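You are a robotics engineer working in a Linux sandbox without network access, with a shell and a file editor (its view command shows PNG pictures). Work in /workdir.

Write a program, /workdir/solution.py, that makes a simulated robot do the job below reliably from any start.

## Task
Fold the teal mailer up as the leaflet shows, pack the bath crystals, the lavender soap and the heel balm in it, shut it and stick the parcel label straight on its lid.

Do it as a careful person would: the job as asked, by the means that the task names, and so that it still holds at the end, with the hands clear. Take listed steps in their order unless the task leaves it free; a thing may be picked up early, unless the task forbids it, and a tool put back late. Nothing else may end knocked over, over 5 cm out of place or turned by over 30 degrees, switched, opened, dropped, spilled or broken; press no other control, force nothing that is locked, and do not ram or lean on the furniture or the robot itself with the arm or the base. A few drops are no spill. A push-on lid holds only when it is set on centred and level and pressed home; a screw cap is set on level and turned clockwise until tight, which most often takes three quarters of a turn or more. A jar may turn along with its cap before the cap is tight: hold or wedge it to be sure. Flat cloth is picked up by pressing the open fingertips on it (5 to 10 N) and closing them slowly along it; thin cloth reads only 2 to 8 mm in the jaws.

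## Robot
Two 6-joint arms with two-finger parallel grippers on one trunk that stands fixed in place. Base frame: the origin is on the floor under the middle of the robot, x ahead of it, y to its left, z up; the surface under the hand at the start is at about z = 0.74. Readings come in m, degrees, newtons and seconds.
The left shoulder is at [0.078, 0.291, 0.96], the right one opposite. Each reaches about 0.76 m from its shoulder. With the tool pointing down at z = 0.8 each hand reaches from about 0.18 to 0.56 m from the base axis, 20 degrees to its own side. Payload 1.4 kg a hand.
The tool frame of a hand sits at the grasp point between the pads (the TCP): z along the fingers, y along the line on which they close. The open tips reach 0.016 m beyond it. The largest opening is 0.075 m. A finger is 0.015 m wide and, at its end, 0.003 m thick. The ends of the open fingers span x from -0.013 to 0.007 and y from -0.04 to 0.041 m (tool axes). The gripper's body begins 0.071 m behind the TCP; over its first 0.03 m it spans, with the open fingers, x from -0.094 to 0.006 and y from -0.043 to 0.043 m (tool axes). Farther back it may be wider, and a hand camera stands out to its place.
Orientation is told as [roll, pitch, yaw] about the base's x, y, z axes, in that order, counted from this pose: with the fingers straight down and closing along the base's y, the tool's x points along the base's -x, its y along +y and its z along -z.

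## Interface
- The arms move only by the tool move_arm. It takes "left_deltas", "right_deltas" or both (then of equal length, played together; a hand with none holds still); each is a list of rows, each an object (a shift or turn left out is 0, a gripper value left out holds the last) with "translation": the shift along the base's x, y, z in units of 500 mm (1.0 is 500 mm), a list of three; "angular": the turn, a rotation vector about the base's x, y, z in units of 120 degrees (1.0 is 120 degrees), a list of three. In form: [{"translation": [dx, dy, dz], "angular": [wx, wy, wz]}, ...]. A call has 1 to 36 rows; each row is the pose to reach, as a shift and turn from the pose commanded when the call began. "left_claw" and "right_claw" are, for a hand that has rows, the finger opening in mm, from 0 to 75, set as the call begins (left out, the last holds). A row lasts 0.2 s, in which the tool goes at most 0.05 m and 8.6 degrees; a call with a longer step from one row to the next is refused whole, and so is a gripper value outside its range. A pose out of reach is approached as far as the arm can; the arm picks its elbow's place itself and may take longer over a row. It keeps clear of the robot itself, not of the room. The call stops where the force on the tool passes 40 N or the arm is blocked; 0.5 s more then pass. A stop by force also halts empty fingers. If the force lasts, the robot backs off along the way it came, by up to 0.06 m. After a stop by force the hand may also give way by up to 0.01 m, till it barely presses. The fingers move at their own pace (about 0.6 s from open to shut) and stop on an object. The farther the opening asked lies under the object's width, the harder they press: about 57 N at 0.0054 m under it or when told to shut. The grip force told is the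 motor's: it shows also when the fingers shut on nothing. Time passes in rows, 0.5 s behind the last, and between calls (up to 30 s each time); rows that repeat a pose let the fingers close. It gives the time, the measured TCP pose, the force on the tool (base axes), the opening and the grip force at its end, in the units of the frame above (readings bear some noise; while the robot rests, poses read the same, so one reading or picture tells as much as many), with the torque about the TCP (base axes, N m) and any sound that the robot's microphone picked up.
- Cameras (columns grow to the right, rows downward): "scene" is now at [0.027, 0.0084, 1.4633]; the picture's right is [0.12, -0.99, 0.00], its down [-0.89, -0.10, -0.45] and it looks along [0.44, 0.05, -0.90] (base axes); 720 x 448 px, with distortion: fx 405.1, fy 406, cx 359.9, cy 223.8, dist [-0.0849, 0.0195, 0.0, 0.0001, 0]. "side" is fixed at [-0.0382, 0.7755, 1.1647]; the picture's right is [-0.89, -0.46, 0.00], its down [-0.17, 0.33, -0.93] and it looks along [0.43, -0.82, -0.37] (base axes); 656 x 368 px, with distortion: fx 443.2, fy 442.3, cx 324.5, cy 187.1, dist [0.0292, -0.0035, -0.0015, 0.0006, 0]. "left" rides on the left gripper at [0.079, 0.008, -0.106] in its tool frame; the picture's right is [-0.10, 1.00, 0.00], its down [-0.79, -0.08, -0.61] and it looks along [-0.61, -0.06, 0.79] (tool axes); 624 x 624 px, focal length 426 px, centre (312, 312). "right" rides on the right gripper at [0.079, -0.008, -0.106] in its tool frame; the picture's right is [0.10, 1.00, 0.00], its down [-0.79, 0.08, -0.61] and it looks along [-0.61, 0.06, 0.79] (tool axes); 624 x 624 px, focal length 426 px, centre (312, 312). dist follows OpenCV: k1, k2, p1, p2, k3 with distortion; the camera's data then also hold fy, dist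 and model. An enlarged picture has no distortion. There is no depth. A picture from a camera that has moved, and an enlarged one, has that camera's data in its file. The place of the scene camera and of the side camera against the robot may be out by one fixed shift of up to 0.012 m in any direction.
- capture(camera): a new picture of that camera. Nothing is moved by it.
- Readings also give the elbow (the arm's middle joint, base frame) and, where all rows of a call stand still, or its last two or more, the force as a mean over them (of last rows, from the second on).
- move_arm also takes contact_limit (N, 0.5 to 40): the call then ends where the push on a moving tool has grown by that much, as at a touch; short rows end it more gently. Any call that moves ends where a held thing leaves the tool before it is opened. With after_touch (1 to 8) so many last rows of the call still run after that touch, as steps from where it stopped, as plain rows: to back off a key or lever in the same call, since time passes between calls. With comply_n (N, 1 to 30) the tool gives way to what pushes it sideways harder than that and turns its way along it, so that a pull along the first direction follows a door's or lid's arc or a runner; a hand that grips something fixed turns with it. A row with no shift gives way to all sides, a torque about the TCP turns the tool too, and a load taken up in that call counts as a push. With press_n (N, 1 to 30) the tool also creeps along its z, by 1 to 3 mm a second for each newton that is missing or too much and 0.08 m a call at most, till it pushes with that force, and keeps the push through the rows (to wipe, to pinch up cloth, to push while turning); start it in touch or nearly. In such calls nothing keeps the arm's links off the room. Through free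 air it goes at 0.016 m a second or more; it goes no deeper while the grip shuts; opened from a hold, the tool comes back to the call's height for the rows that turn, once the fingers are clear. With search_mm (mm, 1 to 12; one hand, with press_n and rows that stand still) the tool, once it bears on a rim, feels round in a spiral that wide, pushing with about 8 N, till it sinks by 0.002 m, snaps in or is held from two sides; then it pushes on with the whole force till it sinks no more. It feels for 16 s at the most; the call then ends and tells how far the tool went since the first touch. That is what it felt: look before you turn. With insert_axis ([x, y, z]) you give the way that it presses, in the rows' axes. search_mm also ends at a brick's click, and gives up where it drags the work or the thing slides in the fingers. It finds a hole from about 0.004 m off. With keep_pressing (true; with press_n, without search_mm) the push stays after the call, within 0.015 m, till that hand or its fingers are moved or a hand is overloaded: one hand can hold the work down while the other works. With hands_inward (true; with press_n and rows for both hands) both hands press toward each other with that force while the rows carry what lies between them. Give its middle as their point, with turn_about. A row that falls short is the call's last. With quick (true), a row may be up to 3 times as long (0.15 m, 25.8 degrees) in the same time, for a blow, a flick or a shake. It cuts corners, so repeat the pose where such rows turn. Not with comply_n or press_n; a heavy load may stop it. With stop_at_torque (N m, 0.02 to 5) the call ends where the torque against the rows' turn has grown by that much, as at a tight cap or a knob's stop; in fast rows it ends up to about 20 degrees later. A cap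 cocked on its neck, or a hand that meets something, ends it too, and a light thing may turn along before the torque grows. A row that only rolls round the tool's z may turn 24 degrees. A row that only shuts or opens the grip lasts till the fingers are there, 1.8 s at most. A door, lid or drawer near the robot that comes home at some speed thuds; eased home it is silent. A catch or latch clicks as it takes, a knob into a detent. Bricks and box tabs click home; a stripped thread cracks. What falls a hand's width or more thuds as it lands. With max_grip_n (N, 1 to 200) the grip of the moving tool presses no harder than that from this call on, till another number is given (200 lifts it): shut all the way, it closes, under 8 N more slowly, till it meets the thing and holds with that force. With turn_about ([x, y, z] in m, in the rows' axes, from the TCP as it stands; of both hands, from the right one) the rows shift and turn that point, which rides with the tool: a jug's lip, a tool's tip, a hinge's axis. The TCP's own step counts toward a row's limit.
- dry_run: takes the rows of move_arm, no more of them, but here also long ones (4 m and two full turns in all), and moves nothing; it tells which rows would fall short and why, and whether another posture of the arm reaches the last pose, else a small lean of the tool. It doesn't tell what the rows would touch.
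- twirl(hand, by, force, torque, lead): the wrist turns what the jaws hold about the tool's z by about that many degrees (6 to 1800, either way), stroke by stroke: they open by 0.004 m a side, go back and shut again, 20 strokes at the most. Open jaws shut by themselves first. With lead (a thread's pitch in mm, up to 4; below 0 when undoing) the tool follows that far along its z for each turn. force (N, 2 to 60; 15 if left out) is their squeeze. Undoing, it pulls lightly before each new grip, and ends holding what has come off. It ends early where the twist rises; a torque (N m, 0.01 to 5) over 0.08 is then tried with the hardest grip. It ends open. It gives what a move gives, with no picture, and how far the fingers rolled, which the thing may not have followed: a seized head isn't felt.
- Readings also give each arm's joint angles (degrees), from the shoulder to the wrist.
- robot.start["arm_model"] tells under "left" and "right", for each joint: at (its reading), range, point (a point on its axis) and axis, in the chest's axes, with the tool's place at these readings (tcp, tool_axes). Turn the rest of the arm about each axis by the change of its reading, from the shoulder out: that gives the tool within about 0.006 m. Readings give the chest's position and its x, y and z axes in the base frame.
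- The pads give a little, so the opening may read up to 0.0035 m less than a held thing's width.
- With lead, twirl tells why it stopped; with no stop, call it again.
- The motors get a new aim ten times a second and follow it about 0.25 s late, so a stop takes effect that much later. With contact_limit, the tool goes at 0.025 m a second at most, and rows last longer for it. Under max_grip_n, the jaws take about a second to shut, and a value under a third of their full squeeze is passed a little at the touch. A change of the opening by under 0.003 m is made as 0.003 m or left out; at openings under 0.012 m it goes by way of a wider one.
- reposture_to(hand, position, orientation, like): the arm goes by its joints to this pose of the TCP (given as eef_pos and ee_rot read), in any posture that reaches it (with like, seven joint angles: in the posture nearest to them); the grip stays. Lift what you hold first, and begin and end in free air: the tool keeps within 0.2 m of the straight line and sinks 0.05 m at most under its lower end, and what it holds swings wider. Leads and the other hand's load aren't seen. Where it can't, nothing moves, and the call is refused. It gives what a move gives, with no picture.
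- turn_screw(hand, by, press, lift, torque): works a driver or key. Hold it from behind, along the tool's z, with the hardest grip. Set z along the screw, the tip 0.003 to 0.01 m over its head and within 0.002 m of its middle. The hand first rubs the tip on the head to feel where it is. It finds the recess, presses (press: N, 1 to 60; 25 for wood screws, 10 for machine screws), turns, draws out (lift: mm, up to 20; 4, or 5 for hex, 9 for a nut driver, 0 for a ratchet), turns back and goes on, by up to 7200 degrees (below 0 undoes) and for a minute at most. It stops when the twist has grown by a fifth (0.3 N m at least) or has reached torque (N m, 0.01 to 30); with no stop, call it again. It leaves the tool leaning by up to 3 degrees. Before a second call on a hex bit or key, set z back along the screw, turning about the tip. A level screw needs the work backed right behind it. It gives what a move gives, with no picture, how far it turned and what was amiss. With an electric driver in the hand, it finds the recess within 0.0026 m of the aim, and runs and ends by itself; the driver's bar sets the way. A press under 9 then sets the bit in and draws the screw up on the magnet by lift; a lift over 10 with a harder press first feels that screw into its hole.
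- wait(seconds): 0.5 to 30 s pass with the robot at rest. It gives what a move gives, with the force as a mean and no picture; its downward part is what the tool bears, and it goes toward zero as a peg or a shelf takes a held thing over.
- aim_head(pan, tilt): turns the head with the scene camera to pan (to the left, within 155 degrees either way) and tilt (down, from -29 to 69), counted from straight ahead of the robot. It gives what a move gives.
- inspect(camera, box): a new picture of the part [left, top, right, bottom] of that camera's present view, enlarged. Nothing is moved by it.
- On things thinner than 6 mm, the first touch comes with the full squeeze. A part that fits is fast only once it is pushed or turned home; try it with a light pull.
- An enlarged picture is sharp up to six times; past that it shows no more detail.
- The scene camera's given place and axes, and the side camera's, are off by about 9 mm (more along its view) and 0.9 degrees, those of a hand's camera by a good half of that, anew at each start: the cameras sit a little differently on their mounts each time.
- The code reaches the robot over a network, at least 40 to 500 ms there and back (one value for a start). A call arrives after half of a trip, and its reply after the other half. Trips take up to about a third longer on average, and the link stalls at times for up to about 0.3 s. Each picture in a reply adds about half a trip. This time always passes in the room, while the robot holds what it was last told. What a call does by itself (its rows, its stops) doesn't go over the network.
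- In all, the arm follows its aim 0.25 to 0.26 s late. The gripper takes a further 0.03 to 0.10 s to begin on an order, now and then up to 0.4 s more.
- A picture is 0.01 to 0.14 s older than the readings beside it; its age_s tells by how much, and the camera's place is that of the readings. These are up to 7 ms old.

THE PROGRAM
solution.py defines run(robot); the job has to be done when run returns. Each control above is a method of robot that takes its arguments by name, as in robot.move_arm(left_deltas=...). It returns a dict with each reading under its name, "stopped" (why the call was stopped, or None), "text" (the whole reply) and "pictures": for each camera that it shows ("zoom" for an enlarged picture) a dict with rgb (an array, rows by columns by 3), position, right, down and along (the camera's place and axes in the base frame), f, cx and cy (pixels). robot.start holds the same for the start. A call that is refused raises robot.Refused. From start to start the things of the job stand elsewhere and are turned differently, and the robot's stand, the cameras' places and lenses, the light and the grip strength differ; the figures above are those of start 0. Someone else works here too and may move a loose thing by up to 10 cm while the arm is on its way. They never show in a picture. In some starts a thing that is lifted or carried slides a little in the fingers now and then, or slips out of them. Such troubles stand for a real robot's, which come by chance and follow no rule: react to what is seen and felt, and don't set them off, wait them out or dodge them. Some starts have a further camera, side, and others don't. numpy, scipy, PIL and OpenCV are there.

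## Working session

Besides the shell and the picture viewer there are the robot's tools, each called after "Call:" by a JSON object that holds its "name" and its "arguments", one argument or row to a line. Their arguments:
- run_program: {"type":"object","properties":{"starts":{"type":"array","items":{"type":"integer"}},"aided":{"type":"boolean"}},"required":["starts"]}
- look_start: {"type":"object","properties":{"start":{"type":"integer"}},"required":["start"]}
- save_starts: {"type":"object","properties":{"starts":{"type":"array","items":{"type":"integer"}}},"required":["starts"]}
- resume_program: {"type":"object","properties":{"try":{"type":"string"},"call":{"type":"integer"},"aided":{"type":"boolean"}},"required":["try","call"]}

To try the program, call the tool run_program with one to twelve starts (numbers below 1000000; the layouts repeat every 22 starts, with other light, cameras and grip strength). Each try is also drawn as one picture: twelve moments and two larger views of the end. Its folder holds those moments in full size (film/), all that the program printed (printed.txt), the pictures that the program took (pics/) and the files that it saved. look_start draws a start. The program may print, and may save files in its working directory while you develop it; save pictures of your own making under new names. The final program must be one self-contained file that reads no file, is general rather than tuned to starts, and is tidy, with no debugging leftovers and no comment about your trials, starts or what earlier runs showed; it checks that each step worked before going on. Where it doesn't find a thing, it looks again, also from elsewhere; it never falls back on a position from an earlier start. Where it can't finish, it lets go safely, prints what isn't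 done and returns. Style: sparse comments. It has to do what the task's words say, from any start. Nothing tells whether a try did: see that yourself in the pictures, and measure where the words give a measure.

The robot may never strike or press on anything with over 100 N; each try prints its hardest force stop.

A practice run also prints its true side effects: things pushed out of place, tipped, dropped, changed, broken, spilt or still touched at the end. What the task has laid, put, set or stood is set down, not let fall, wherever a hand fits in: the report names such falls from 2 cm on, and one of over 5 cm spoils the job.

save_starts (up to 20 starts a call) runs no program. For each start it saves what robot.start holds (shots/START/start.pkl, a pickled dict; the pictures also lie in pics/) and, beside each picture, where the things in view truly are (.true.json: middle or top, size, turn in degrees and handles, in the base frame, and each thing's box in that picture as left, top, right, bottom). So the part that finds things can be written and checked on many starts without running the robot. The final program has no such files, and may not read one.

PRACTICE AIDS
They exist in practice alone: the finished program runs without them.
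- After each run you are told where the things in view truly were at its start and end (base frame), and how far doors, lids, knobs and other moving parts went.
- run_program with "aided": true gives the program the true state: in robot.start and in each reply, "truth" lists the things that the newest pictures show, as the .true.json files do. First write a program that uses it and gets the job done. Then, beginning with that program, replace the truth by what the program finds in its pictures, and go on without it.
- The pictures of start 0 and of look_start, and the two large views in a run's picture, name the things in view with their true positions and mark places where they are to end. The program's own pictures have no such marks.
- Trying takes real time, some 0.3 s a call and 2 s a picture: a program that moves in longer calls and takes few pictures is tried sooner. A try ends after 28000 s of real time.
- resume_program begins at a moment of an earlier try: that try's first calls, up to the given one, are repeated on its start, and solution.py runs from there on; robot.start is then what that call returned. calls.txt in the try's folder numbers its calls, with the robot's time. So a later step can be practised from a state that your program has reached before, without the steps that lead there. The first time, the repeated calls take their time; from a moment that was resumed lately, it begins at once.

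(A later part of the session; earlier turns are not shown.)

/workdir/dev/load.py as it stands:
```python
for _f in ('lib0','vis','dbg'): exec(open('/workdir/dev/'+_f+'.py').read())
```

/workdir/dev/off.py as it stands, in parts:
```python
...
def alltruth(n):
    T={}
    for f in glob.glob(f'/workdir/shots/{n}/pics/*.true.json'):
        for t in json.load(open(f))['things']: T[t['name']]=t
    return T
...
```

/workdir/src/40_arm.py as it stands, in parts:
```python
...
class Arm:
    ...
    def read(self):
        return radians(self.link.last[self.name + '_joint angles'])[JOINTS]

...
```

```bash
cd /workdir && cat dev/seq.py dev/kin.py dev/off.py dev/devrun.py dev/e.py build.sh dev/mont.py dev/lay.py dev/clear.py
```

```text
exec(open('/workdir/dev/kin.py').read())
def sequence(job):
    L,R=job.arms[1],job.arms[-1]; at,way=job.at,job.way; S=job.state
    yield 'slide',lambda:(job.slide(S['x'],S['y'],S['yaw']),job.clear())
    yield 'pry',lambda:(job.pry(L,at(-.059,.06),way(-1,0),.063,way(0,1)),job.clear(L))
    yield 'front',lambda:(job.pin(-1,.052),job.turn_over(L,at(-.059,.05),way(-1,0),.063,.19,way(0,1),way(0,-.3),end=141,dwell=25),S.update(front=85),job.clear())
    for s in (1,-1):
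        yield 'fe%d'%s,lambda:(job.pin(-s,.02,.13),job.twist(job.arms[s],'front ear'+SIDES[s],(-.089,.135*s),152),job.clear())
    for s in (1,-1):
        S['back ear'+SIDES[s]]=16
        yield 'be%d'%s,lambda:job.back_ear(s)
    for s in (1,-1):
        yield 'in%d'%s,lambda:(job.pry(job.arms[s],at(0,.168*s),way(0,s),.0605,way(-1,0),way(.25,0)),job.clear())
    yield 'back',lambda:job.raise_back(-1)
    yield 'rollL',lambda:(job.roll(1),S.update(WALL('L')),job.clear(L),job.let_go(R,.02,UP*.05),job.clear(R))
    yield 'rollR',lambda:(job.clamp(1,.005),job.roll(-1),S.update(WALL('R')),job.clear(R),job.let_go(L,.035,UP*.05),job.clear())
    for s in (1,-1):
        yield 'wing%d'%s,lambda:(job.hold_lid(-s),job.fold_wing(s,141),job.clear(job.arms[s]),job.let_go(job.arms[-s],.04,-job.arms[-s].pose()[1][:,2]*.05),job.clear())
    yield 'tuck',lambda:(job.clamp(-1,-.04),job.fold_tuck(1))
    yield 'tilt',lambda:(job.tilt_lid(1),job.clear(L),job.let_go(R,.035,UP*.05),job.clear())
    yield 'shut',lambda:(job.shut(1),job.clear())
AFTER={'back':{'back':87},'rollL':WALL('L'),'rollR':WALL('R'),'wing1':{'wingL':90},'wing-1':{'wingR':90},'tuck':{'tuck':72,'lid':-15},'tilt':{'lid':22}}
def trial(x,y,yaw=0,watch=None):
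    job=fake(Shutter,x,y,yaw,check=False,lid=0,tuck=0); job.watch=watch; out=[]
    for name,f in sequence(job):
        LOG.update(gap=1,rows=0,calls=0,near={}); job.now=name
        try: f(); e='' if LOG['gap']>.03 else '%s:gap%.0f'%(name,LOG['gap']*1e3)
        except Trouble as err:
            e=name+':'+str(err).split()[1][0]+'(%.0f,%.0f,%.0f)'%tuple((vec(*str(err).split('[')[1][:-1].split())-job.at(0,0))*1e3)
            for a in job.arms.values(): a.goal=a.solve(vec(.27,.42*a.side,.95),grip_axes()); a.load=NO_LOAD
        if e: out.append(e)
        job.state.update(AFTER.get(name,{}))
    return '%.2f %.2f %d '%(x,y,yaw)+' '.join(out)
if __name__=='__main__':
    from multiprocessing import Pool
    with Pool(os.cpu_count()) as p:
        for r in p.starmap(trial,[(x,y) for x in (.36,.38,.40,.42) for y in (-.04,0,.04,.08,.12)]): print(r)
# offline kinematic replay: reach, arm-arm gap, table and card clearance
exec(open('/workdir/dev/off.py').read()); exec(open('/workdir/dev/clear.py').read())
LOG={}
def hand_cloud(W):
    P=[];T=[]
    for L in (25,33,42,52,62,72,80):
        xb=np.interp(L,(0,20,40,57,62,80),(-7,-24,-45,-70,-95,-95)); t=np.interp(L,(0,20,33,72),(2,5,8,24))
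        for s in(-1,1):
            for x in np.linspace(xb,7,4):
                for y in (W*500,min(W*500+t,max(43,W*500+12))): P.append((x,s*y,-L)); T.append('finger')
    for L in(80,100,117):
        for x in np.linspace(-94,6,5):
            for y in np.linspace(-43,43,4): P.append((x,y,-L)); T.append('body')
    for x in(60,95):
        for y in(-22,22):
            for L in(111,141): P.append((x,y,-L)); T.append('cam')
    return np.array(P)/1000,np.array(T)
def panel_dist(frame,shape,P):
    R,t=frame; Q=(P-t)@R; a,b=shape,np.roll(shape,-1,0); d=b-a
    k=np.clip(((Q[:,None,:2]-a)*d).sum(2)/(d*d).sum(1),0,1)
    e=norm(Q[:,None,:2]-a-k[...,None]*d,axis=2).min(1)
    e=np.where(in_polygon(shape,Q[:,:2]),0,e)
    return np.hypot(e,Q[:,2])-CARD/2
def card_gaps(a,state,q=None):
    q=a.goal if q is None else q
    p,R=a.pose(q); C,T=hand_cloud(a.W); C=C@R.T+p
    S,i=spheres(a,q,a.W); m=i<5; P=np.r_[C,S[m]]; rad=np.r_[np.zeros(len(C)),RAD[i[m]]]; T=np.r_[T,['wrist']*m.sum()]
    out={}
    for name,fr in placed(state).items():
        d=panel_dist(fr,PANELS[name][3],P)-rad
        for part in('finger','body','cam','wrist'): out[a.name[0]+part+'/'+name]=d[T==part].min()
    out[a.name[0]+'body/table']=(P[T!='finger',2]-rad[T!='finger']).min()-TABLE
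    return out
def _play(self,plans,**o):
    n=max(map(len,plans.values())); plans={a:a.stretched(p,n) for a,p in plans.items()}; stop=None; job=self.job
    for a in job.arms.values():
        if a.name+'_claw' in o: a.W=o[a.name+'_claw']/1e3
    if 'contact_limit' in o: n=max(1,n-3); stop='touch'
    LOG['calls']=LOG.get('calls',0)+(n+35)//36
    for k in range(n):
        for a,plan in plans.items():
            a.goal,a.load=plan[k]; a.aim=a.goal
            if 'near' in LOG:
                if job.check:
                    for key,d in card_gaps(a,job.state).items(): LOG['near'][key]=min(LOG['near'].get(key,1),d)
                if job.watch: job.watch(a,*a.pose())
        if 'near' in LOG:
            L,R=job.arms[1],job.arms[-1]; LOG['rows']+=1
            LOG['gap']=min(LOG['gap'],gap(L,L.goal,R,R.goal,WL=L.W,WR=R.W))
    return stop
Link.play=_play
Arm.read=lambda s:s.goal if hasattr(s,'goal') else radians(s.link.last[s.name+'_joint angles'])[JOINTS]
Arm.width=lambda s:s.W+.02
Arm.settle=lambda s,*a:None
Link.call=lambda s,name,**k:s.last
def fake(cls,x=.39,y=0,yaw=0,check=True,**angles):
    LOG.clear()
    job=cls(FakeRobot()); job.link.job=job; job.state=dict(x=x,y=y,yaw=yaw,**angles); job.watch=None; job.check=check
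    job.track=lambda *a,**k:1; job.overview=lambda:None
    for a in job.arms.values(): a.W=.075
    for a in job.arms.values(): job.park(a)
    return job
def step(name,f,lim=.012,skip=()):
    LOG.update(gap=1,rows=0,calls=0,near={})
    try: f(); e=''
    except Trouble as err: e='!! '+str(err)
    near=' '.join('%s=%.0f'%(k,v*1e3) for k,v in sorted(LOG['near'].items(),key=lambda kv:kv[1]) if v<lim and not any(s in k for s in skip))
    print('%-9s gap %3.0f rows %d calls %d %s | %s'%(name,LOG['gap']*1e3,LOG['rows'],LOG['calls'],e,near))
EARS={'front':89,'back':90,'front earL':90,'front earR':90,'back earL':92,'back earR':92}
WALL=lambda t:{'outer'+t:90,'top'+t:80,'inner'+t:100}
BOX={**EARS,**WALL('L'),**WALL('R')}
# offline access to the solution's code
import glob
for _f in sorted(glob.glob('/workdir/src/[1-8]*.py')): exec(compile(open(_f).read(),_f,'exec'))
exec(open('/workdir/dev/devrun.py').read())
class FakeRobot:
    def __init__(s,n=0): s.start=pickle.load(open('/workdir/shots/%d/start.pkl'%n,'rb'))
def loadpic(f):
    p={k:(np.array(v) if isinstance(v,list) else v) for k,v in json.load(open(f[:-4]+'.json')).items()}
    p['rgb']=cv2.imread(f)[...,::-1].copy(); return prepared(p)
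def alltruth(n):
    T={}
    for f in glob.glob(f'/workdir/shots/{n}/pics/*.true.json'):
        for t in json.load(open(f))['things']: T[t['name']]=t
    return T
def overlay(state,pic):
    im=pic['rgb'].copy()
    for name,(R,t) in placed(state).items():
        P=np.c_[PANELS[name][3],np.zeros(len(PANELS[name][3]))]@R.T+t
        if ((P-pic['position'])@pic['along']).min()<.02: continue
        cv2.polylines(im,[np.round((project(pic,P)-.5)*8).astype(np.int32)],True,(255,0,0),1,cv2.LINE_AA,3)
    return im

import os, pickle, sys, time, json, traceback
np.set_printoptions(precision=4, suppress=True, linewidth=200)
SHORT={'front wall':'front','back wall':'back','outer wall':'outer','wall top':'top','inner wall':'inner','lid wing':'wing'}
def tname(n):
    n=n[12:]; tag=''
    if n.startswith('left '): n,tag=n[5:],'L'
    if n.startswith('right '): n,tag=n[6:],'R'
    return SHORT.get(n,'tuck' if 'tuck' in n or 'flap' in n else n)+tag
def tstate(truth):
    s={}
    for t in truth:
        if t['name']=='teal mailer': s.update(x=t['centre'][0],y=t['centre'][1],yaw=wrapped(t['yaw']+90),tilt=t['tilt'],z=t['centre'][2]-.741)
        if 'now' in t: s[tname(t['name'])]=t['now']
    return s
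ONLY=None
def brief(s):
    o='(%.0f,%.0f,%.1f'%(s['x']*1e3,s['y']*1e3,s['yaw']) if 'x' in s else '('
    if s.get('tilt'): o+=' tilt%d'%s['tilt']
    return o+') '+' '.join('%s=%.0f'%(k.replace('front ear','fe').replace('back ear','be'),v) for k,v in sorted(s.items()) if k not in("x","y","z","yaw","tilt") and abs(v)>1.5 and (ONLY is None or k in ONLY))
_call=Link.call
def _logged(self,name,**args):
    r=_call(self,name,**args); self.n=getattr(self,'n',0)+1
    if 'truth' in r: self.truth=r['truth']
    job=self.job
    if name=='move_arm' and job.verbose:
        for a in job.arms.values():
            if a.name+'_deltas' in args:
                F=yawed(job.state['yaw']) if job.state else np.eye(3); o=job.at(0,0) if job.state else 0
                L=lambda p:'%.0f,%.0f,%.0f'%tuple(F.T@(p-o)*1e3)
                extra=[l for l in r['text'].split('\n') if not l.startswith(('left_','right_','time_s','chest','head','left joints','right joints','stopped','stops so'))]
                print(self.n,a.name[0],L(a.pose(a.goal)[0]),'at',L(a.pose()[0]),'F%.0f,%.0f,%.0f'%tuple(F.T@a.force()),'w%.1f'%(a.width()*1e3),(r['stopped'] or '')[:120],brief(tstate(getattr(self,'truth',[]))),*extra)
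    return r
Link.call=_logged
def _note(self,*w):
    print(' '.join(('%.3f'%x if isinstance(x,float) else brief(x) if isinstance(x,dict) else str(x)) for x in w))
Cell.note=_note
def save(job,name):
    d={k:v for k,v in job.__dict__.items() if k not in('link','arms','shots')}
    arms={s:{k:v for k,v in a.__dict__.items() if k!='link'} for s,a in job.arms.items()}
    pickle.dump((d,arms,job.link.n,job.link.last),open('ck_%s.pkl'%name,'wb'))
    print('CK',name,job.link.n,'| est',brief(job.state),'| true',brief(tstate(getattr(job.link,'truth',[]))))
def begin(robot,cls):
    if 'arm_model' in robot.start and robot.start['time_s']<.5:
        job=cls(robot); job.link.n=0
    else:
        d,arms,n,last=pickle.load(open('/workdir/runs/'+RESUME,'rb'))
        job=cls.__new__(cls); job.__dict__.update(d); job.link=Link(robot); job.link.n=n; job.arms={}
        if 'left_joint angles' not in robot.start: job.link.last=last
        for s,v in arms.items():
            a=job.arms[s]=Arm.__new__(Arm); a.__dict__.update(v); a.link=job.link; job.link.arms.append(a)
    job.link.job=job; job.verbose=False; job.link.truth=robot.start.get('truth',[])
    return job
def zoom(job,cam='side',P=(0,0,.03),half=110):
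    n=int(os.getcwd().split('start')[1].split('_')[0])
    pic=pickle.load(open('/workdir/shots/%d/start.pkl'%(n%22),'rb'))['pictures'][cam] if cam!='scene' else job.scene_pose
    u=project(pic,job.at(*P)); H,W=pic['rgb'].shape[:2]
    job.link.call('inspect',camera=cam,box=[max(0,int(u[0]-half)),max(0,int(u[1]-half*.6)),min(W,int(u[0]+half)),min(H,int(u[1]+half*.6))])
RESUME='073_start0/ck_label.pkl'
ONLY=[]
def lab(job):
    print([ (t['centre'],t['yaw'],t['tilt'],t['size'],t['foot_top_z'],{k:v for k,v in t.items() if k not in('name','centre','yaw','tilt','size','foot_top_z','box')}) for t in job.link.truth if t['name']=='parcel label'])
def zs(job,P,half=60):
    pic=pickle.load(open('/workdir/shots/0/start.pkl','rb'))['pictures']['side']
    u=project(pic,P); job.link.call('inspect',camera='side',box=[max(0,int(u[0]-half)),max(0,int(u[1]-half*.7)),int(u[0]+half),int(u[1]+half*.7)]); lab(job)
def pinch_axes(yaw,pitch,delta):
    F=yawed(yaw)@turn(vec(0,radians(pitch),0))@yawed(delta)
    return tool_axes(F[:,0],-F[:,1])
def run(robot):
    job=begin(robot,Shutter); L,R=job.arms[1],job.arms[-1]
    job.state.update(x=.322,y=.026,yaw=0)
    A=pinch_axes(0,24,0); top=.0655; v=-.017
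    B=job.axes(-90,0,-25)
    job.hover(L,job.at(0,0,top+.01),B,.06)
    L.push((job.at(0,0,top),B,-UP*5))
    L.push((job.at(.03,0,top),B,-UP*5+vec(1.3,0,0)),(job.at(.06,0,top),B,-UP*5+vec(1.3,0,0)))
    job.rise(L); job.park(L)
    job.state.update(x=.382,lid=91,tuck=88); job.track([job.overview()])
    A=pinch_axes(job.state['yaw'],24,0); B=job.axes(-90,0,-25)
    job.verbose=True
    at=lambda u,z,dv=0:job.at(u,v+dv,top+z)
    R.line((at(-.024,.075),A),tolerance=.002)
    c=job.at(0,0,.08)
    R.push((at(-.024,.046),A),*[(at(.052-.089*cos(a),.089*sin(a)),A) for a in radians([26,20,12,6,2.5])],step=.004)
    zs(job,c,90)
    job.hover(L,at(.018,.012),B,.05)
    L.push((at(.018,0),B,-UP*10)); L.stay(3)
    zs(job,c,90)
    L.push((at(.018,.01),B),(at(.005,.01),B),(at(.005,0),B,-UP*14)); L.stay(2)
    save(job,'held')
    p=at(-.037,.004); y=A[:,1]*np.sign(A[2,1])
    R.push((p+y*.008,A),opening=.016,step=.003); R.stay(3)
    zs(job,c,90)
    R.push((p+y*.008+job.way(-.016,0,0),A),step=.003)
    zs(job,c,90)
    R.push((p+y*.008+job.way(-.035,0,.003),A),step=.003)
    zs(job,c,90)
    job.rise(R,.15); job.park(R)
    zs(job,c,90); job.clear(L); zs(job,c,90); job.overview(); lab(job)
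    save(job,'laid')
#!/bin/bash
# build.sh            -> final program ; build.sh exp.py -> dev program
cd /workdir
if [ -n "$1" ]; then cat src/[1-8]*.py dev/devrun.py "$1" > solution.py; else cat src/[1-9]*.py > solution.py; fi
python -m py_compile solution.py
import sys,cv2,numpy as np,glob,os
# usage: mont.py cols width files...
cols=int(sys.argv[1]);W=int(sys.argv[2]);fs=sys.argv[3:]
I=[]
for f in fs:
    im=cv2.imread(f); s=W/im.shape[1]; im=cv2.resize(im,None,fx=s,fy=s,interpolation=cv2.INTER_AREA if s<1 else cv2.INTER_CUBIC)
    im=im[:,:W]; im=np.pad(im,((0,0),(0,W-im.shape[1]),(0,0)))
    cv2.putText(im,os.path.basename(f)[:-4],(3,14),0,.45,(0,0,255),1); I.append(im)
rows=[]
for i in range(0,len(I),cols):
    r=I[i:i+cols];H=max(a.shape[0] for a in r)
    r=[np.pad(a,((0,H-a.shape[0]),(0,0),(0,0))) for a in r]+[np.zeros((H,W,3),np.uint8)]*(cols-len(r))
    rows.append(np.hstack(r))
cv2.imwrite('/workdir/pics/m.png',np.vstack(rows))
exec(open('/workdir/dev/load.py').read())
import json,glob
def alltruth(n):
    T={}
    for f in glob.glob(f'/workdir/shots/{n}/pics/*.true.json'):
        for t in json.load(open(f))['things']: T[t['name']]=t
    return T
if __name__=='__main__':
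  tiles=[]
  for n in range(20):
    T=alltruth(n); st=pickle.load(open(f'shots/{n}/start.pkl','rb'))
    res=.0032; o=A([.5,0,.74])
    im=ortho(st['pictures']['scene'],o,A([0,-1.,0]),A([-1.,0,0]),380,220,res).copy()
    px=lambda P:np.round(np.c_[190-(P[:,1]-o[1])/res,110-(P[:,0]-o[0])/res]).astype(np.int32)
    s=tflat(list(T.values()))
    for name,(R,t) in placed(s).items():
        P=np.c_[PANELS[name][3],np.zeros(len(PANELS[name][3]))]@R.T+t
        cv2.polylines(im,[px(P)],True,(0,255,255),1)
    line=f"{n} M {s['x']:.3f} {s['y']:.3f} {s['yaw']:.0f} z{T['teal mailer']['foot_top_z'][0]} chest{np.round(st['chest position'],3)}"
    for k,c in (('bath crystals',(255,120,0)),('lavender soap',(160,0,255)),('heel balm',(255,255,0)),('parcel label',(255,0,0))):
        if k in T:
            t=T[k]; R=ex([0,0,np.radians(t['yaw'])]); a,b=t['size'][:2]
            P=A([[a,b,0],[a,-b,0],[-a,-b,0],[-a,b,0]])/2@R.T+t['centre']
            cv2.polylines(im,[px(P)],True,c,2); line+=f" | {t['centre'][0]:.2f} {t['centre'][1]:.2f} {t['yaw']:.0f}"
        else: line+=' | -'
    print(line)
    cv2.putText(im,str(n),(3,16),0,.6,(255,0,0),2); tiles.append(im)
  cv2.imwrite('pics/m.png',np.vstack([np.hstack(tiles[i:i+4]) for i in range(0,20,4)])[...,::-1])
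# sphere model of an arm, for offline design
def spheres(arm,q,W=.075):
    R,t,P,Rs=np.eye(3),np.zeros(3),[],[]
    for point,axis,angle in zip(arm.points,arm.axes,q-arm.home):
        P.append(R@point+t); step=turn(axis*angle); R,t=R@step,t+R@(point-step@point); Rs.append(R)
    tip,A=R@arm.tip+t,R@arm.tool
    S=[(P[2]+(P[3]-P[2])*k,0) for k in (.2,.4,.6,.8)]+[(P[3],1)]
    a5=Rs[3]@arm.axes[4]; c=P[5]-A[:,2]*.036; a5=a5*np.sign(a5@(P[4]-c))
    S+=[(c+a5*.06,2),(c+a5*.035-(c-P[3])*.5,3),(c,4),(P[5]+A[:,2]*.02,4)]
    T=lambda x,y,L:tip+A@vec(x,y,-L)
    S+=[(T(x,y,.085),5) for x in(-.075,-.044,-.012) for y in(-.027,.027)]
    S+=[(T(.078,0,.126),6),(T(.035,0,.125),7)]
    S+=[(T(x,y*W/2,L),8) for y in(-1,1) for x,L in((0,.005),(-.008,.025),(-.035,.04),(-.005,.05),(-.065,.06))]
    return np.array([s[0] for s in S]),np.array([s[1] for s in S])
RAD=vec(.0445,.0538,.04,.0321,.0381,.0126,.0206,.0127,.0062)
def gap(aL,qL,aR,qR,rad=None,WL=.075,WR=.075):
    rad=RAD if rad is None else rad
    (a,i),(b,j)=spheres(aL,qL,WL),spheres(aR,qR,WR)
    return (norm(a[:,None]-b[None],axis=2)-rad[i][:,None]-rad[j][None]).min()
```

```bash
cd /workdir && time python3 dev/seq.py
```

```text
0.36 -0.04 0 tilt:gap-28
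0.36 0.00 0 tilt:gap-33
0.36 0.04 0 tilt:gap-37
0.36 0.08 0 wing-1:l(11,161,248) tuck:gap29 tilt:gap-39
0.36 0.12 0 be-1:r(85,-116,13) wing-1:l(72,84,250) tuck:l(72,80,255)
0.38 -0.04 0 wing1:r(-20,-200,248) tuck:l(72,80,255)
0.38 0.00 0 tuck:l(72,80,255)
0.38 0.04 0 wing-1:l(-20,200,248) tuck:l(72,80,255)
0.38 0.08 0 be-1:r(85,-118,16) wing-1:l(11,161,248) tuck:l(57,86,255)
0.38 0.12 0 be-1:r(85,-115,12) wing-1:l(72,84,250) tuck:l(72,80,255)
0.40 -0.04 0 wing1:r(-20,-200,248) tuck:l(58,89,255)
0.40 0.00 0 tuck:l(58,88,255)
0.40 0.04 0 wing-1:l(-20,200,248) tuck:l(57,87,255)
0.40 0.08 0 be-1:r(85,-116,13) wing-1:l(72,84,248) tuck:l(72,80,255)
0.40 0.12 0 be-1:r(85,-114,10) wing1:r(72,-84,248) wing-1:l(72,84,250) tuck:l(72,80,255)
0.42 -0.04 0 pry:l(-86,60,19) be1:l(85,118,15) wing1:r(72,-84,248) tuck:l(72,80,255) shut:l(21,3,187)
0.42 0.00 0 tuck:l(72,80,255)
0.42 0.04 0 be-1:r(85,-118,15) wing-1:l(72,84,248) tuck:l(72,80,255)
0.42 0.08 0 be-1:r(85,-115,12) wing1:r(72,-84,248) wing-1:l(72,84,250) tuck:l(72,80,255)
0.42 0.12 0 be-1:r(85,-113,7) back:r(77,-107,113) wing1:r(60,-93,249) wing-1:l(72,84,250) tuck:l(72,80,255)/workdir/src/10_base.py:30: RuntimeWarning: invalid value encountered in divide
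  return np.asarray(v, float) / norm(v)
/workdir/src/10_base.py:30: RuntimeWarning: invalid value encountered in divide
  return np.asarray(v, float) / norm(v)

real	0m35.287s
user	1m4.498s
sys	0m0.306s
```

```bash
cd /workdir && python3 dev/lay.py && python3 - <<'E'
exec(open('/workdir/dev/off.py').read())
names={}
for n in range(20):
    for k,t in alltruth(n).items():
        if not k.startswith('teal mailer '): names.setdefault(k,[]).append(n)
print(names)
print(alltruth(18)['parcel label'])
E
```

```text
0 M 0.345 0.034 -3 z0.74 chest[ 0.   -0.    0.96] | 0.48 0.28 -140 | 0.41 0.40 60 | 0.30 -0.25 -10 | 0.51 -0.31 -117
1 M 0.469 -0.024 2 z0.74 chest[0.   0.   0.96] | 0.65 0.20 172 | 0.40 0.31 39 | 0.42 -0.33 36 | 0.64 -0.30 -100
2 M 0.460 -0.075 -20 z0.74 chest[0.   0.   0.96] | 0.61 0.22 -6 | 0.46 0.21 101 | 0.33 -0.37 -67 | 0.55 -0.35 -91
3 M 0.436 0.049 -30 z0.74 chest[-0.   -0.    0.96] | 0.62 0.35 -175 | 0.39 0.40 61 | 0.38 -0.28 94 | 0.52 -0.33 -87
4 M 0.464 0.093 34 z0.74 chest[ 0.   -0.    0.96] | 0.66 0.38 33 | 0.53 0.43 -21 | 0.45 -0.18 -79 | 0.68 -0.27 -62
5 M 0.426 0.035 -3 z0.74 chest[-0.    0.    0.96] | 0.58 0.25 -57 | 0.32 0.25 111 | 0.38 -0.25 -150 | 0.45 -0.39 -111
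6 M 0.402 0.114 -29 z0.74 chest[-0.   -0.    0.96] | 0.57 0.45 -167 | 0.67 0.30 116 | 0.56 -0.14 -167 | 0.57 -0.28 -122
7 M 0.430 0.100 -27 z0.74 chest[ 0.   -0.    0.96] | 0.45 0.39 62 | 0.65 0.34 -28 | 0.38 -0.38 -79 | 0.54 -0.32 -86
8 M 0.362 0.006 16 z0.74 chest[ 0.   -0.    0.96] | 0.54 0.29 -168 | 0.41 0.43 11 | 0.41 -0.35 74 | 0.53 -0.18 -119
9 M 0.392 0.098 -3 z0.74 chest[ 0.   -0.    0.96] | 0.55 0.48 148 | 0.58 0.33 148 | 0.46 -0.23 -18 | 0.59 -0.29 -50
10 M 0.444 0.053 2 z0.74 chest[-0.   -0.    0.96] | 0.58 0.31 137 | 0.42 0.36 74 | 0.43 -0.25 -126 | 0.55 -0.37 -120
11 M 0.405 -0.035 -23 z0.74 chest[ 0.   -0.    0.96] | 0.54 0.26 -107 | 0.57 0.36 87 | 0.46 -0.51 0 | 0.65 -0.33 -84
12 M 0.425 0.105 -30 z0.74 chest[0.   0.   0.96] | 0.51 0.41 -57 | 0.34 0.40 -18 | 0.34 -0.21 -136 | 0.49 -0.25 -57
13 M 0.404 -0.062 6 z0.74 chest[-0.    0.    0.96] | 0.57 0.25 -56 | 0.44 0.21 -40 | 0.33 -0.36 -93 | 0.56 -0.29 -108
14 M 0.410 0.072 -13 z0.74 chest[ 0.   -0.    0.96] | 0.46 0.39 -147 | 0.61 0.33 -55 | 0.34 -0.33 -79 | 0.56 -0.23 -118
15 M 0.393 0.082 -5 z0.74 chest[-0.    0.    0.96] | 0.65 0.32 -24 | 0.47 0.39 -75 | 0.45 -0.25 -52 | 0.60 -0.32 -65
16 M 0.459 0.049 -17 z0.74 chest[ 0.   -0.    0.96] | 0.66 0.35 122 | 0.35 0.30 152 | 0.35 -0.33 -159 | 0.54 -0.32 -81
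17 M 0.373 0.115 -10 z0.74 chest[-0.   -0.    0.96] | 0.60 0.31 131 | 0.46 0.40 144 | 0.40 -0.21 107 | 0.56 -0.30 -52
18 M 0.428 0.130 7 z0.74 chest[ 0.   -0.    0.96] | 0.66 0.39 46 | 0.40 0.45 -23 | 0.34 -0.20 144 | 0.58 -0.11 -109
19 M 0.397 0.082 7 z0.74 chest[ 0.   -0.    0.96] | 0.61 0.30 31 | 0.36 0.38 139 | 0.46 -0.30 -37 | 0.59 -0.22 -98
{'teal mailer': [0, 1, 2, 3, 4, 5, 6, 7, 8, 9, 10, 11, 12, 13, 14, 15, 16, 17, 18, 19], 'bath crystals': [0, 1, 2, 3, 4, 5, 6, 7, 8, 9, 10, 11, 12, 13, 14, 15, 16, 17, 18, 19], 'lavender soap': [0, 1, 2, 3, 4, 5, 6, 7, 8, 9, 10, 11, 12, 13, 14, 15, 16, 17, 18, 19], 'heel balm': [0, 1, 2, 3, 4, 5, 6, 7, 8, 9, 10, 11, 12, 13, 14, 15, 16, 17, 18, 19], 'parcel label': [0, 1, 2, 3, 4, 5, 6, 7, 8, 9, 10, 11, 12, 13, 14, 15, 16, 17, 18, 19], 'label feeder': [6, 7, 9, 12, 13]}
{'name': 'parcel label', 'centre': [0.581, -0.113, 0.815], 'size': [0.076, 0.1, 0.0], 'yaw': -109.0, 'tilt': 0, 'foot_top_z': [0.814, 0.816], 'box': [0, 345, 50, 413]}
```

View /workdir/pics/m.png

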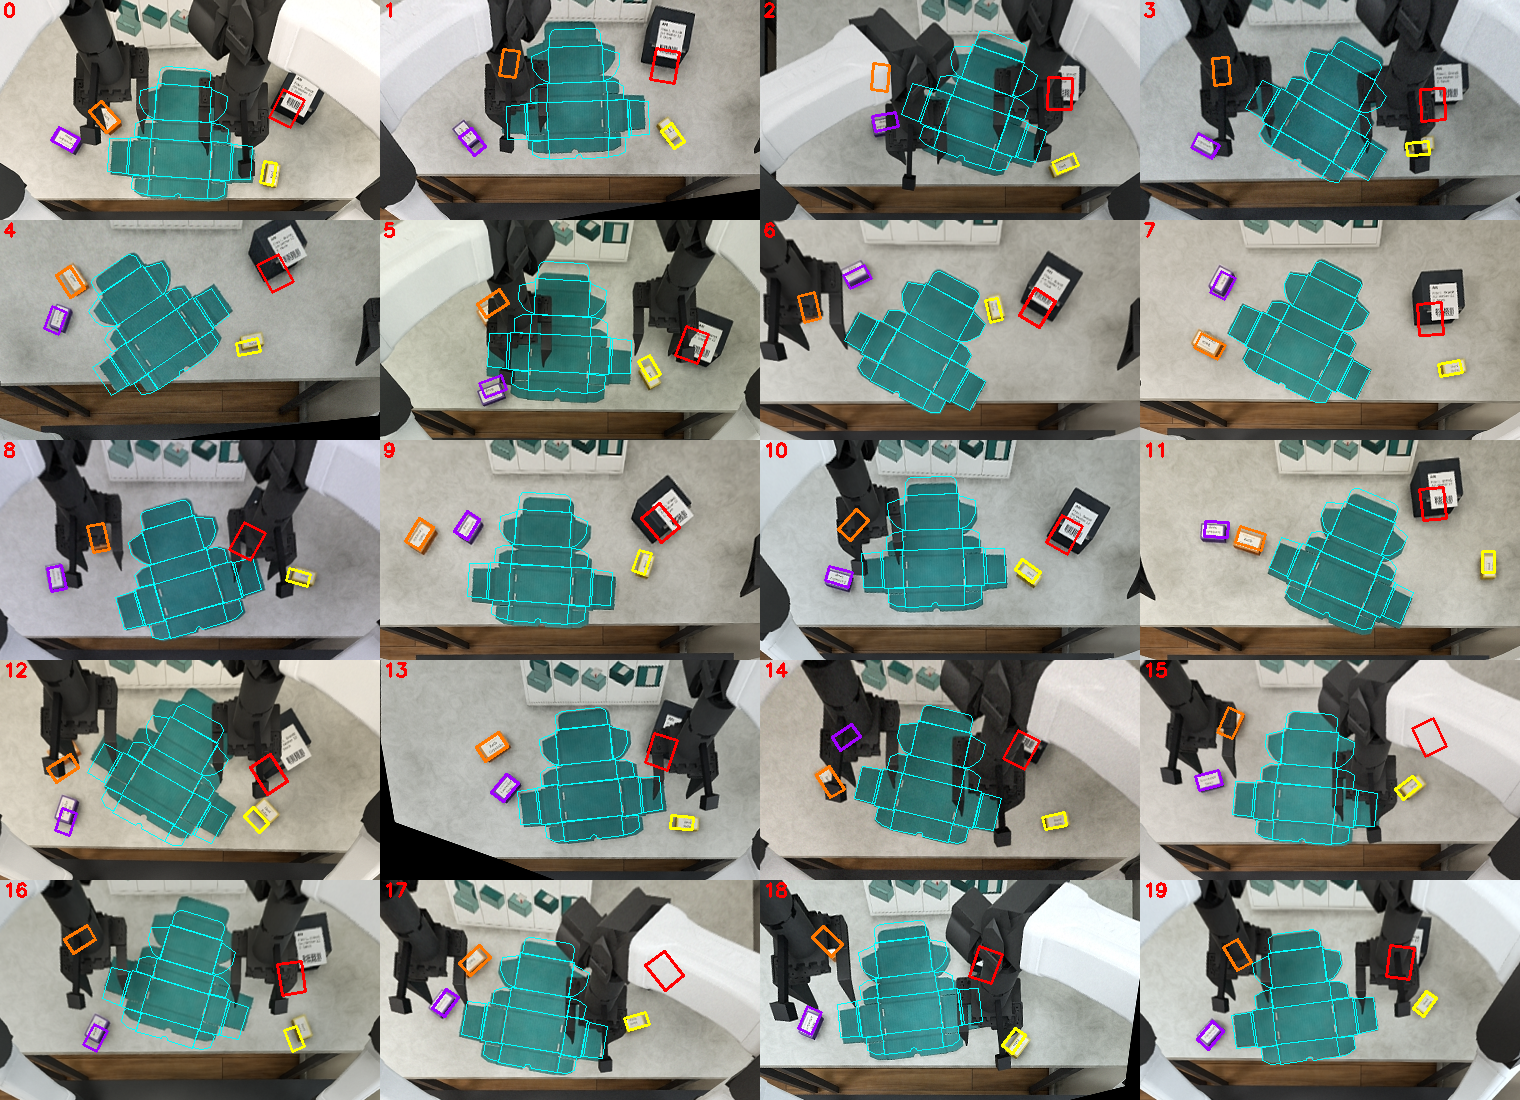

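```bash
cd /workdir && for r in 044 045 055 056 063 067; do ls runs/${r}_start0/pics | grep -v json | tr '\n' ' '; echo; done; cat runs/045_start0/printed.txt | tail -15 | cut -c1-220; grep -h ' w[0-9]\.[0-9] ' runs/044_start0/printed.txt runs/056_start0/printed.txt runs/067_start0/printed.txt | cut -c1-90 | head -20
```

```text
133_scene.png 166_scene.png 218_scene.png 
219_scene.png 237_scene.png 262_scene.png 279_scene.png 304_scene.png 
308_scene.png 320_scene.png 332_scene.png 394_scene.png 
333_scene.png 373_zoom.png 
388_scene.png 436_scene.png 
439_scene.png 504_scene.png 537_scene.png 563_zoom.png 569_scene.png 570_zoom.png 
203 l 85,64,51 at 84,62,51 F-1,0,1 w40.5  (370,23,2.0) beL=114 feL=91 feR=92
204 l 85,57,48 at 84,56,47 F-2,1,0 w40.5  (370,23,2.0) beL=123 feL=91 feR=92
205 l 85,50,43 at 84,49,42 F-2,1,0 w40.5  (370,23,2.0) beL=134 feL=91 feR=92
206 l 85,45,38 at 84,44,37 F-2,2,1 w40.5  (370,23,2.0) beL=144 feR=92
207 l 85,40,31 at 83,40,30 F-2,1,1 w40.3  (370,23,2.0) beL=156 feR=92
209 l 85,128,72 at 84,128,69 F0,-1,-0 w40.3  (370,23,2.0) beL=94 feL=91 feR=92
210 l 85,128,130 at 84,129,127 F-0,-0,-1 w40.3  (370,23,2.0) beL=94 feL=91 feR=92
211 l -85,399,210 at -86,399,211 F1,0,1 w75.0  (370,23,2.0) front=84 feL=91 feR=92
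212 r 19,-132,130 at 20,-134,124 F1,0,-1 w75.0  (365,18,0.0) beL=94 front=84 feR=92
213 r -115,-441,210 at -114,-440,207 F1,-0,1 w75.0  (365,18,0.0) beL=94 feL=91 feR=92
track (364,19,0.0) beL=97 front=84 feL=91 feR=91 0.956
CK bl 214 | est (364,19,0.0) beL=97 front=84 feL=91 feR=91 | true (365,18,0.0) beL=94 feL=91 feR=92
track (364,18,-0.1) beL=97 beR=14 front=84 feL=91 feR=91 0.901
track (359,21,1.6) beL=97 beR=98 front=84 feL=91 feR=91 0.954
CK br 254 | est (359,21,1.6) beL=97 beR=98 front=84 feL=91 feR=91 | true (360,20,1.0) beL=94 feL=91 feR=91
136 l -40,130,32 at -41,132,31 F-2,1,1 w2.4  (379,26,1.0) front=88 feL=31
137 l -28,118,33 at -27,119,32 F1,1,-1 w2.2  (379,26,1.0) feL=54
138 l -21,103,33 at -21,104,32 F-1,1,-0 w2.2  (379,26,1.0) front=88 feL=78
139 l -21,86,33 at -21,85,33 F-1,-1,0 w2.4  (379,26,1.0 tilt1) front=88 feL=102
140 l -28,71,33 at -28,69,32 F-1,1,-1 w2.4  (379,26,1.0) front=88 feL=127
141 l -41,60,32 at -41,58,31 F1,-1,-2 w2.4  (379,26,1.0) front=88 feL=151
143 l -20,90,33 at -19,91,32 F2,-2,-1 w2.2  (379,26,1.0) front=88 feL=98
160 r -40,-130,32 at -47,-134,31 F-3,-2,0 w2.4  (373,21,-1.0) feL=91 feR=34
161 r -28,-118,33 at -34,-121,30 F-3,-1,-1 w2.2  (373,21,-1.0) feL=91 feR=57
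162 r -21,-103,33 at -26,-104,31 F-4,-2,0 w2.2  (373,21,-1.0) front=90 feL=91 feR=81
163 r -21,-86,33 at -25,-87,32 F-2,1,-0 w2.2  (374,21,-1.0 tilt1) front=90 feL=91 feR=105
164 r -28,-71,33 at -30,-71,32 F-1,1,-0 w2.2  (375,21,0.0 tilt1) front=90 feL=91 feR=128
165 r -41,-60,32 at -44,-59,31 F-2,0,-0 w2.2  (375,20,0.0) front=90 feL=91 feR=152
167 r -20,-90,33 at -21,-92,31 F2,2,-0 w2.2  (375,20,0.0) front=89 feL=91 feR=99
316 l 18,95,8 at 15,88,12 F-1,-1,18 w8.6  (365,14,0.0) innerL=90 outerL=90 topL=90
317 l 18,95,8 at 15,88,12 F0,0,17 w8.6  (365,14,0.0) innerL=90 outerL=90 topL=90
318 l 18,95,8 at 18,90,14 F-1,-2,6 w8.6  (366,15,0.0) innerL=90 outerL=90 topL=90
```

```bash
cd /workdir && python3 - <<'E'
import cv2,numpy as np
fs=['044_start0/pics/133_scene','044_start0/pics/218_scene','045_start0/pics/304_scene','055_start0/pics/332_scene','063_start0/pics/436_scene','067_start0/pics/537_scene']
T=[cv2.resize(cv2.imread('runs/'+f+'.png')[110:330,230:490],None,fx=2,fy=2,interpolation=cv2.INTER_CUBIC) for f in fs]
cv2.imwrite('pics/m.png',np.vstack([np.hstack(T[:3]),np.hstack(T[3:])]))
E
```

```text
(no output)
```

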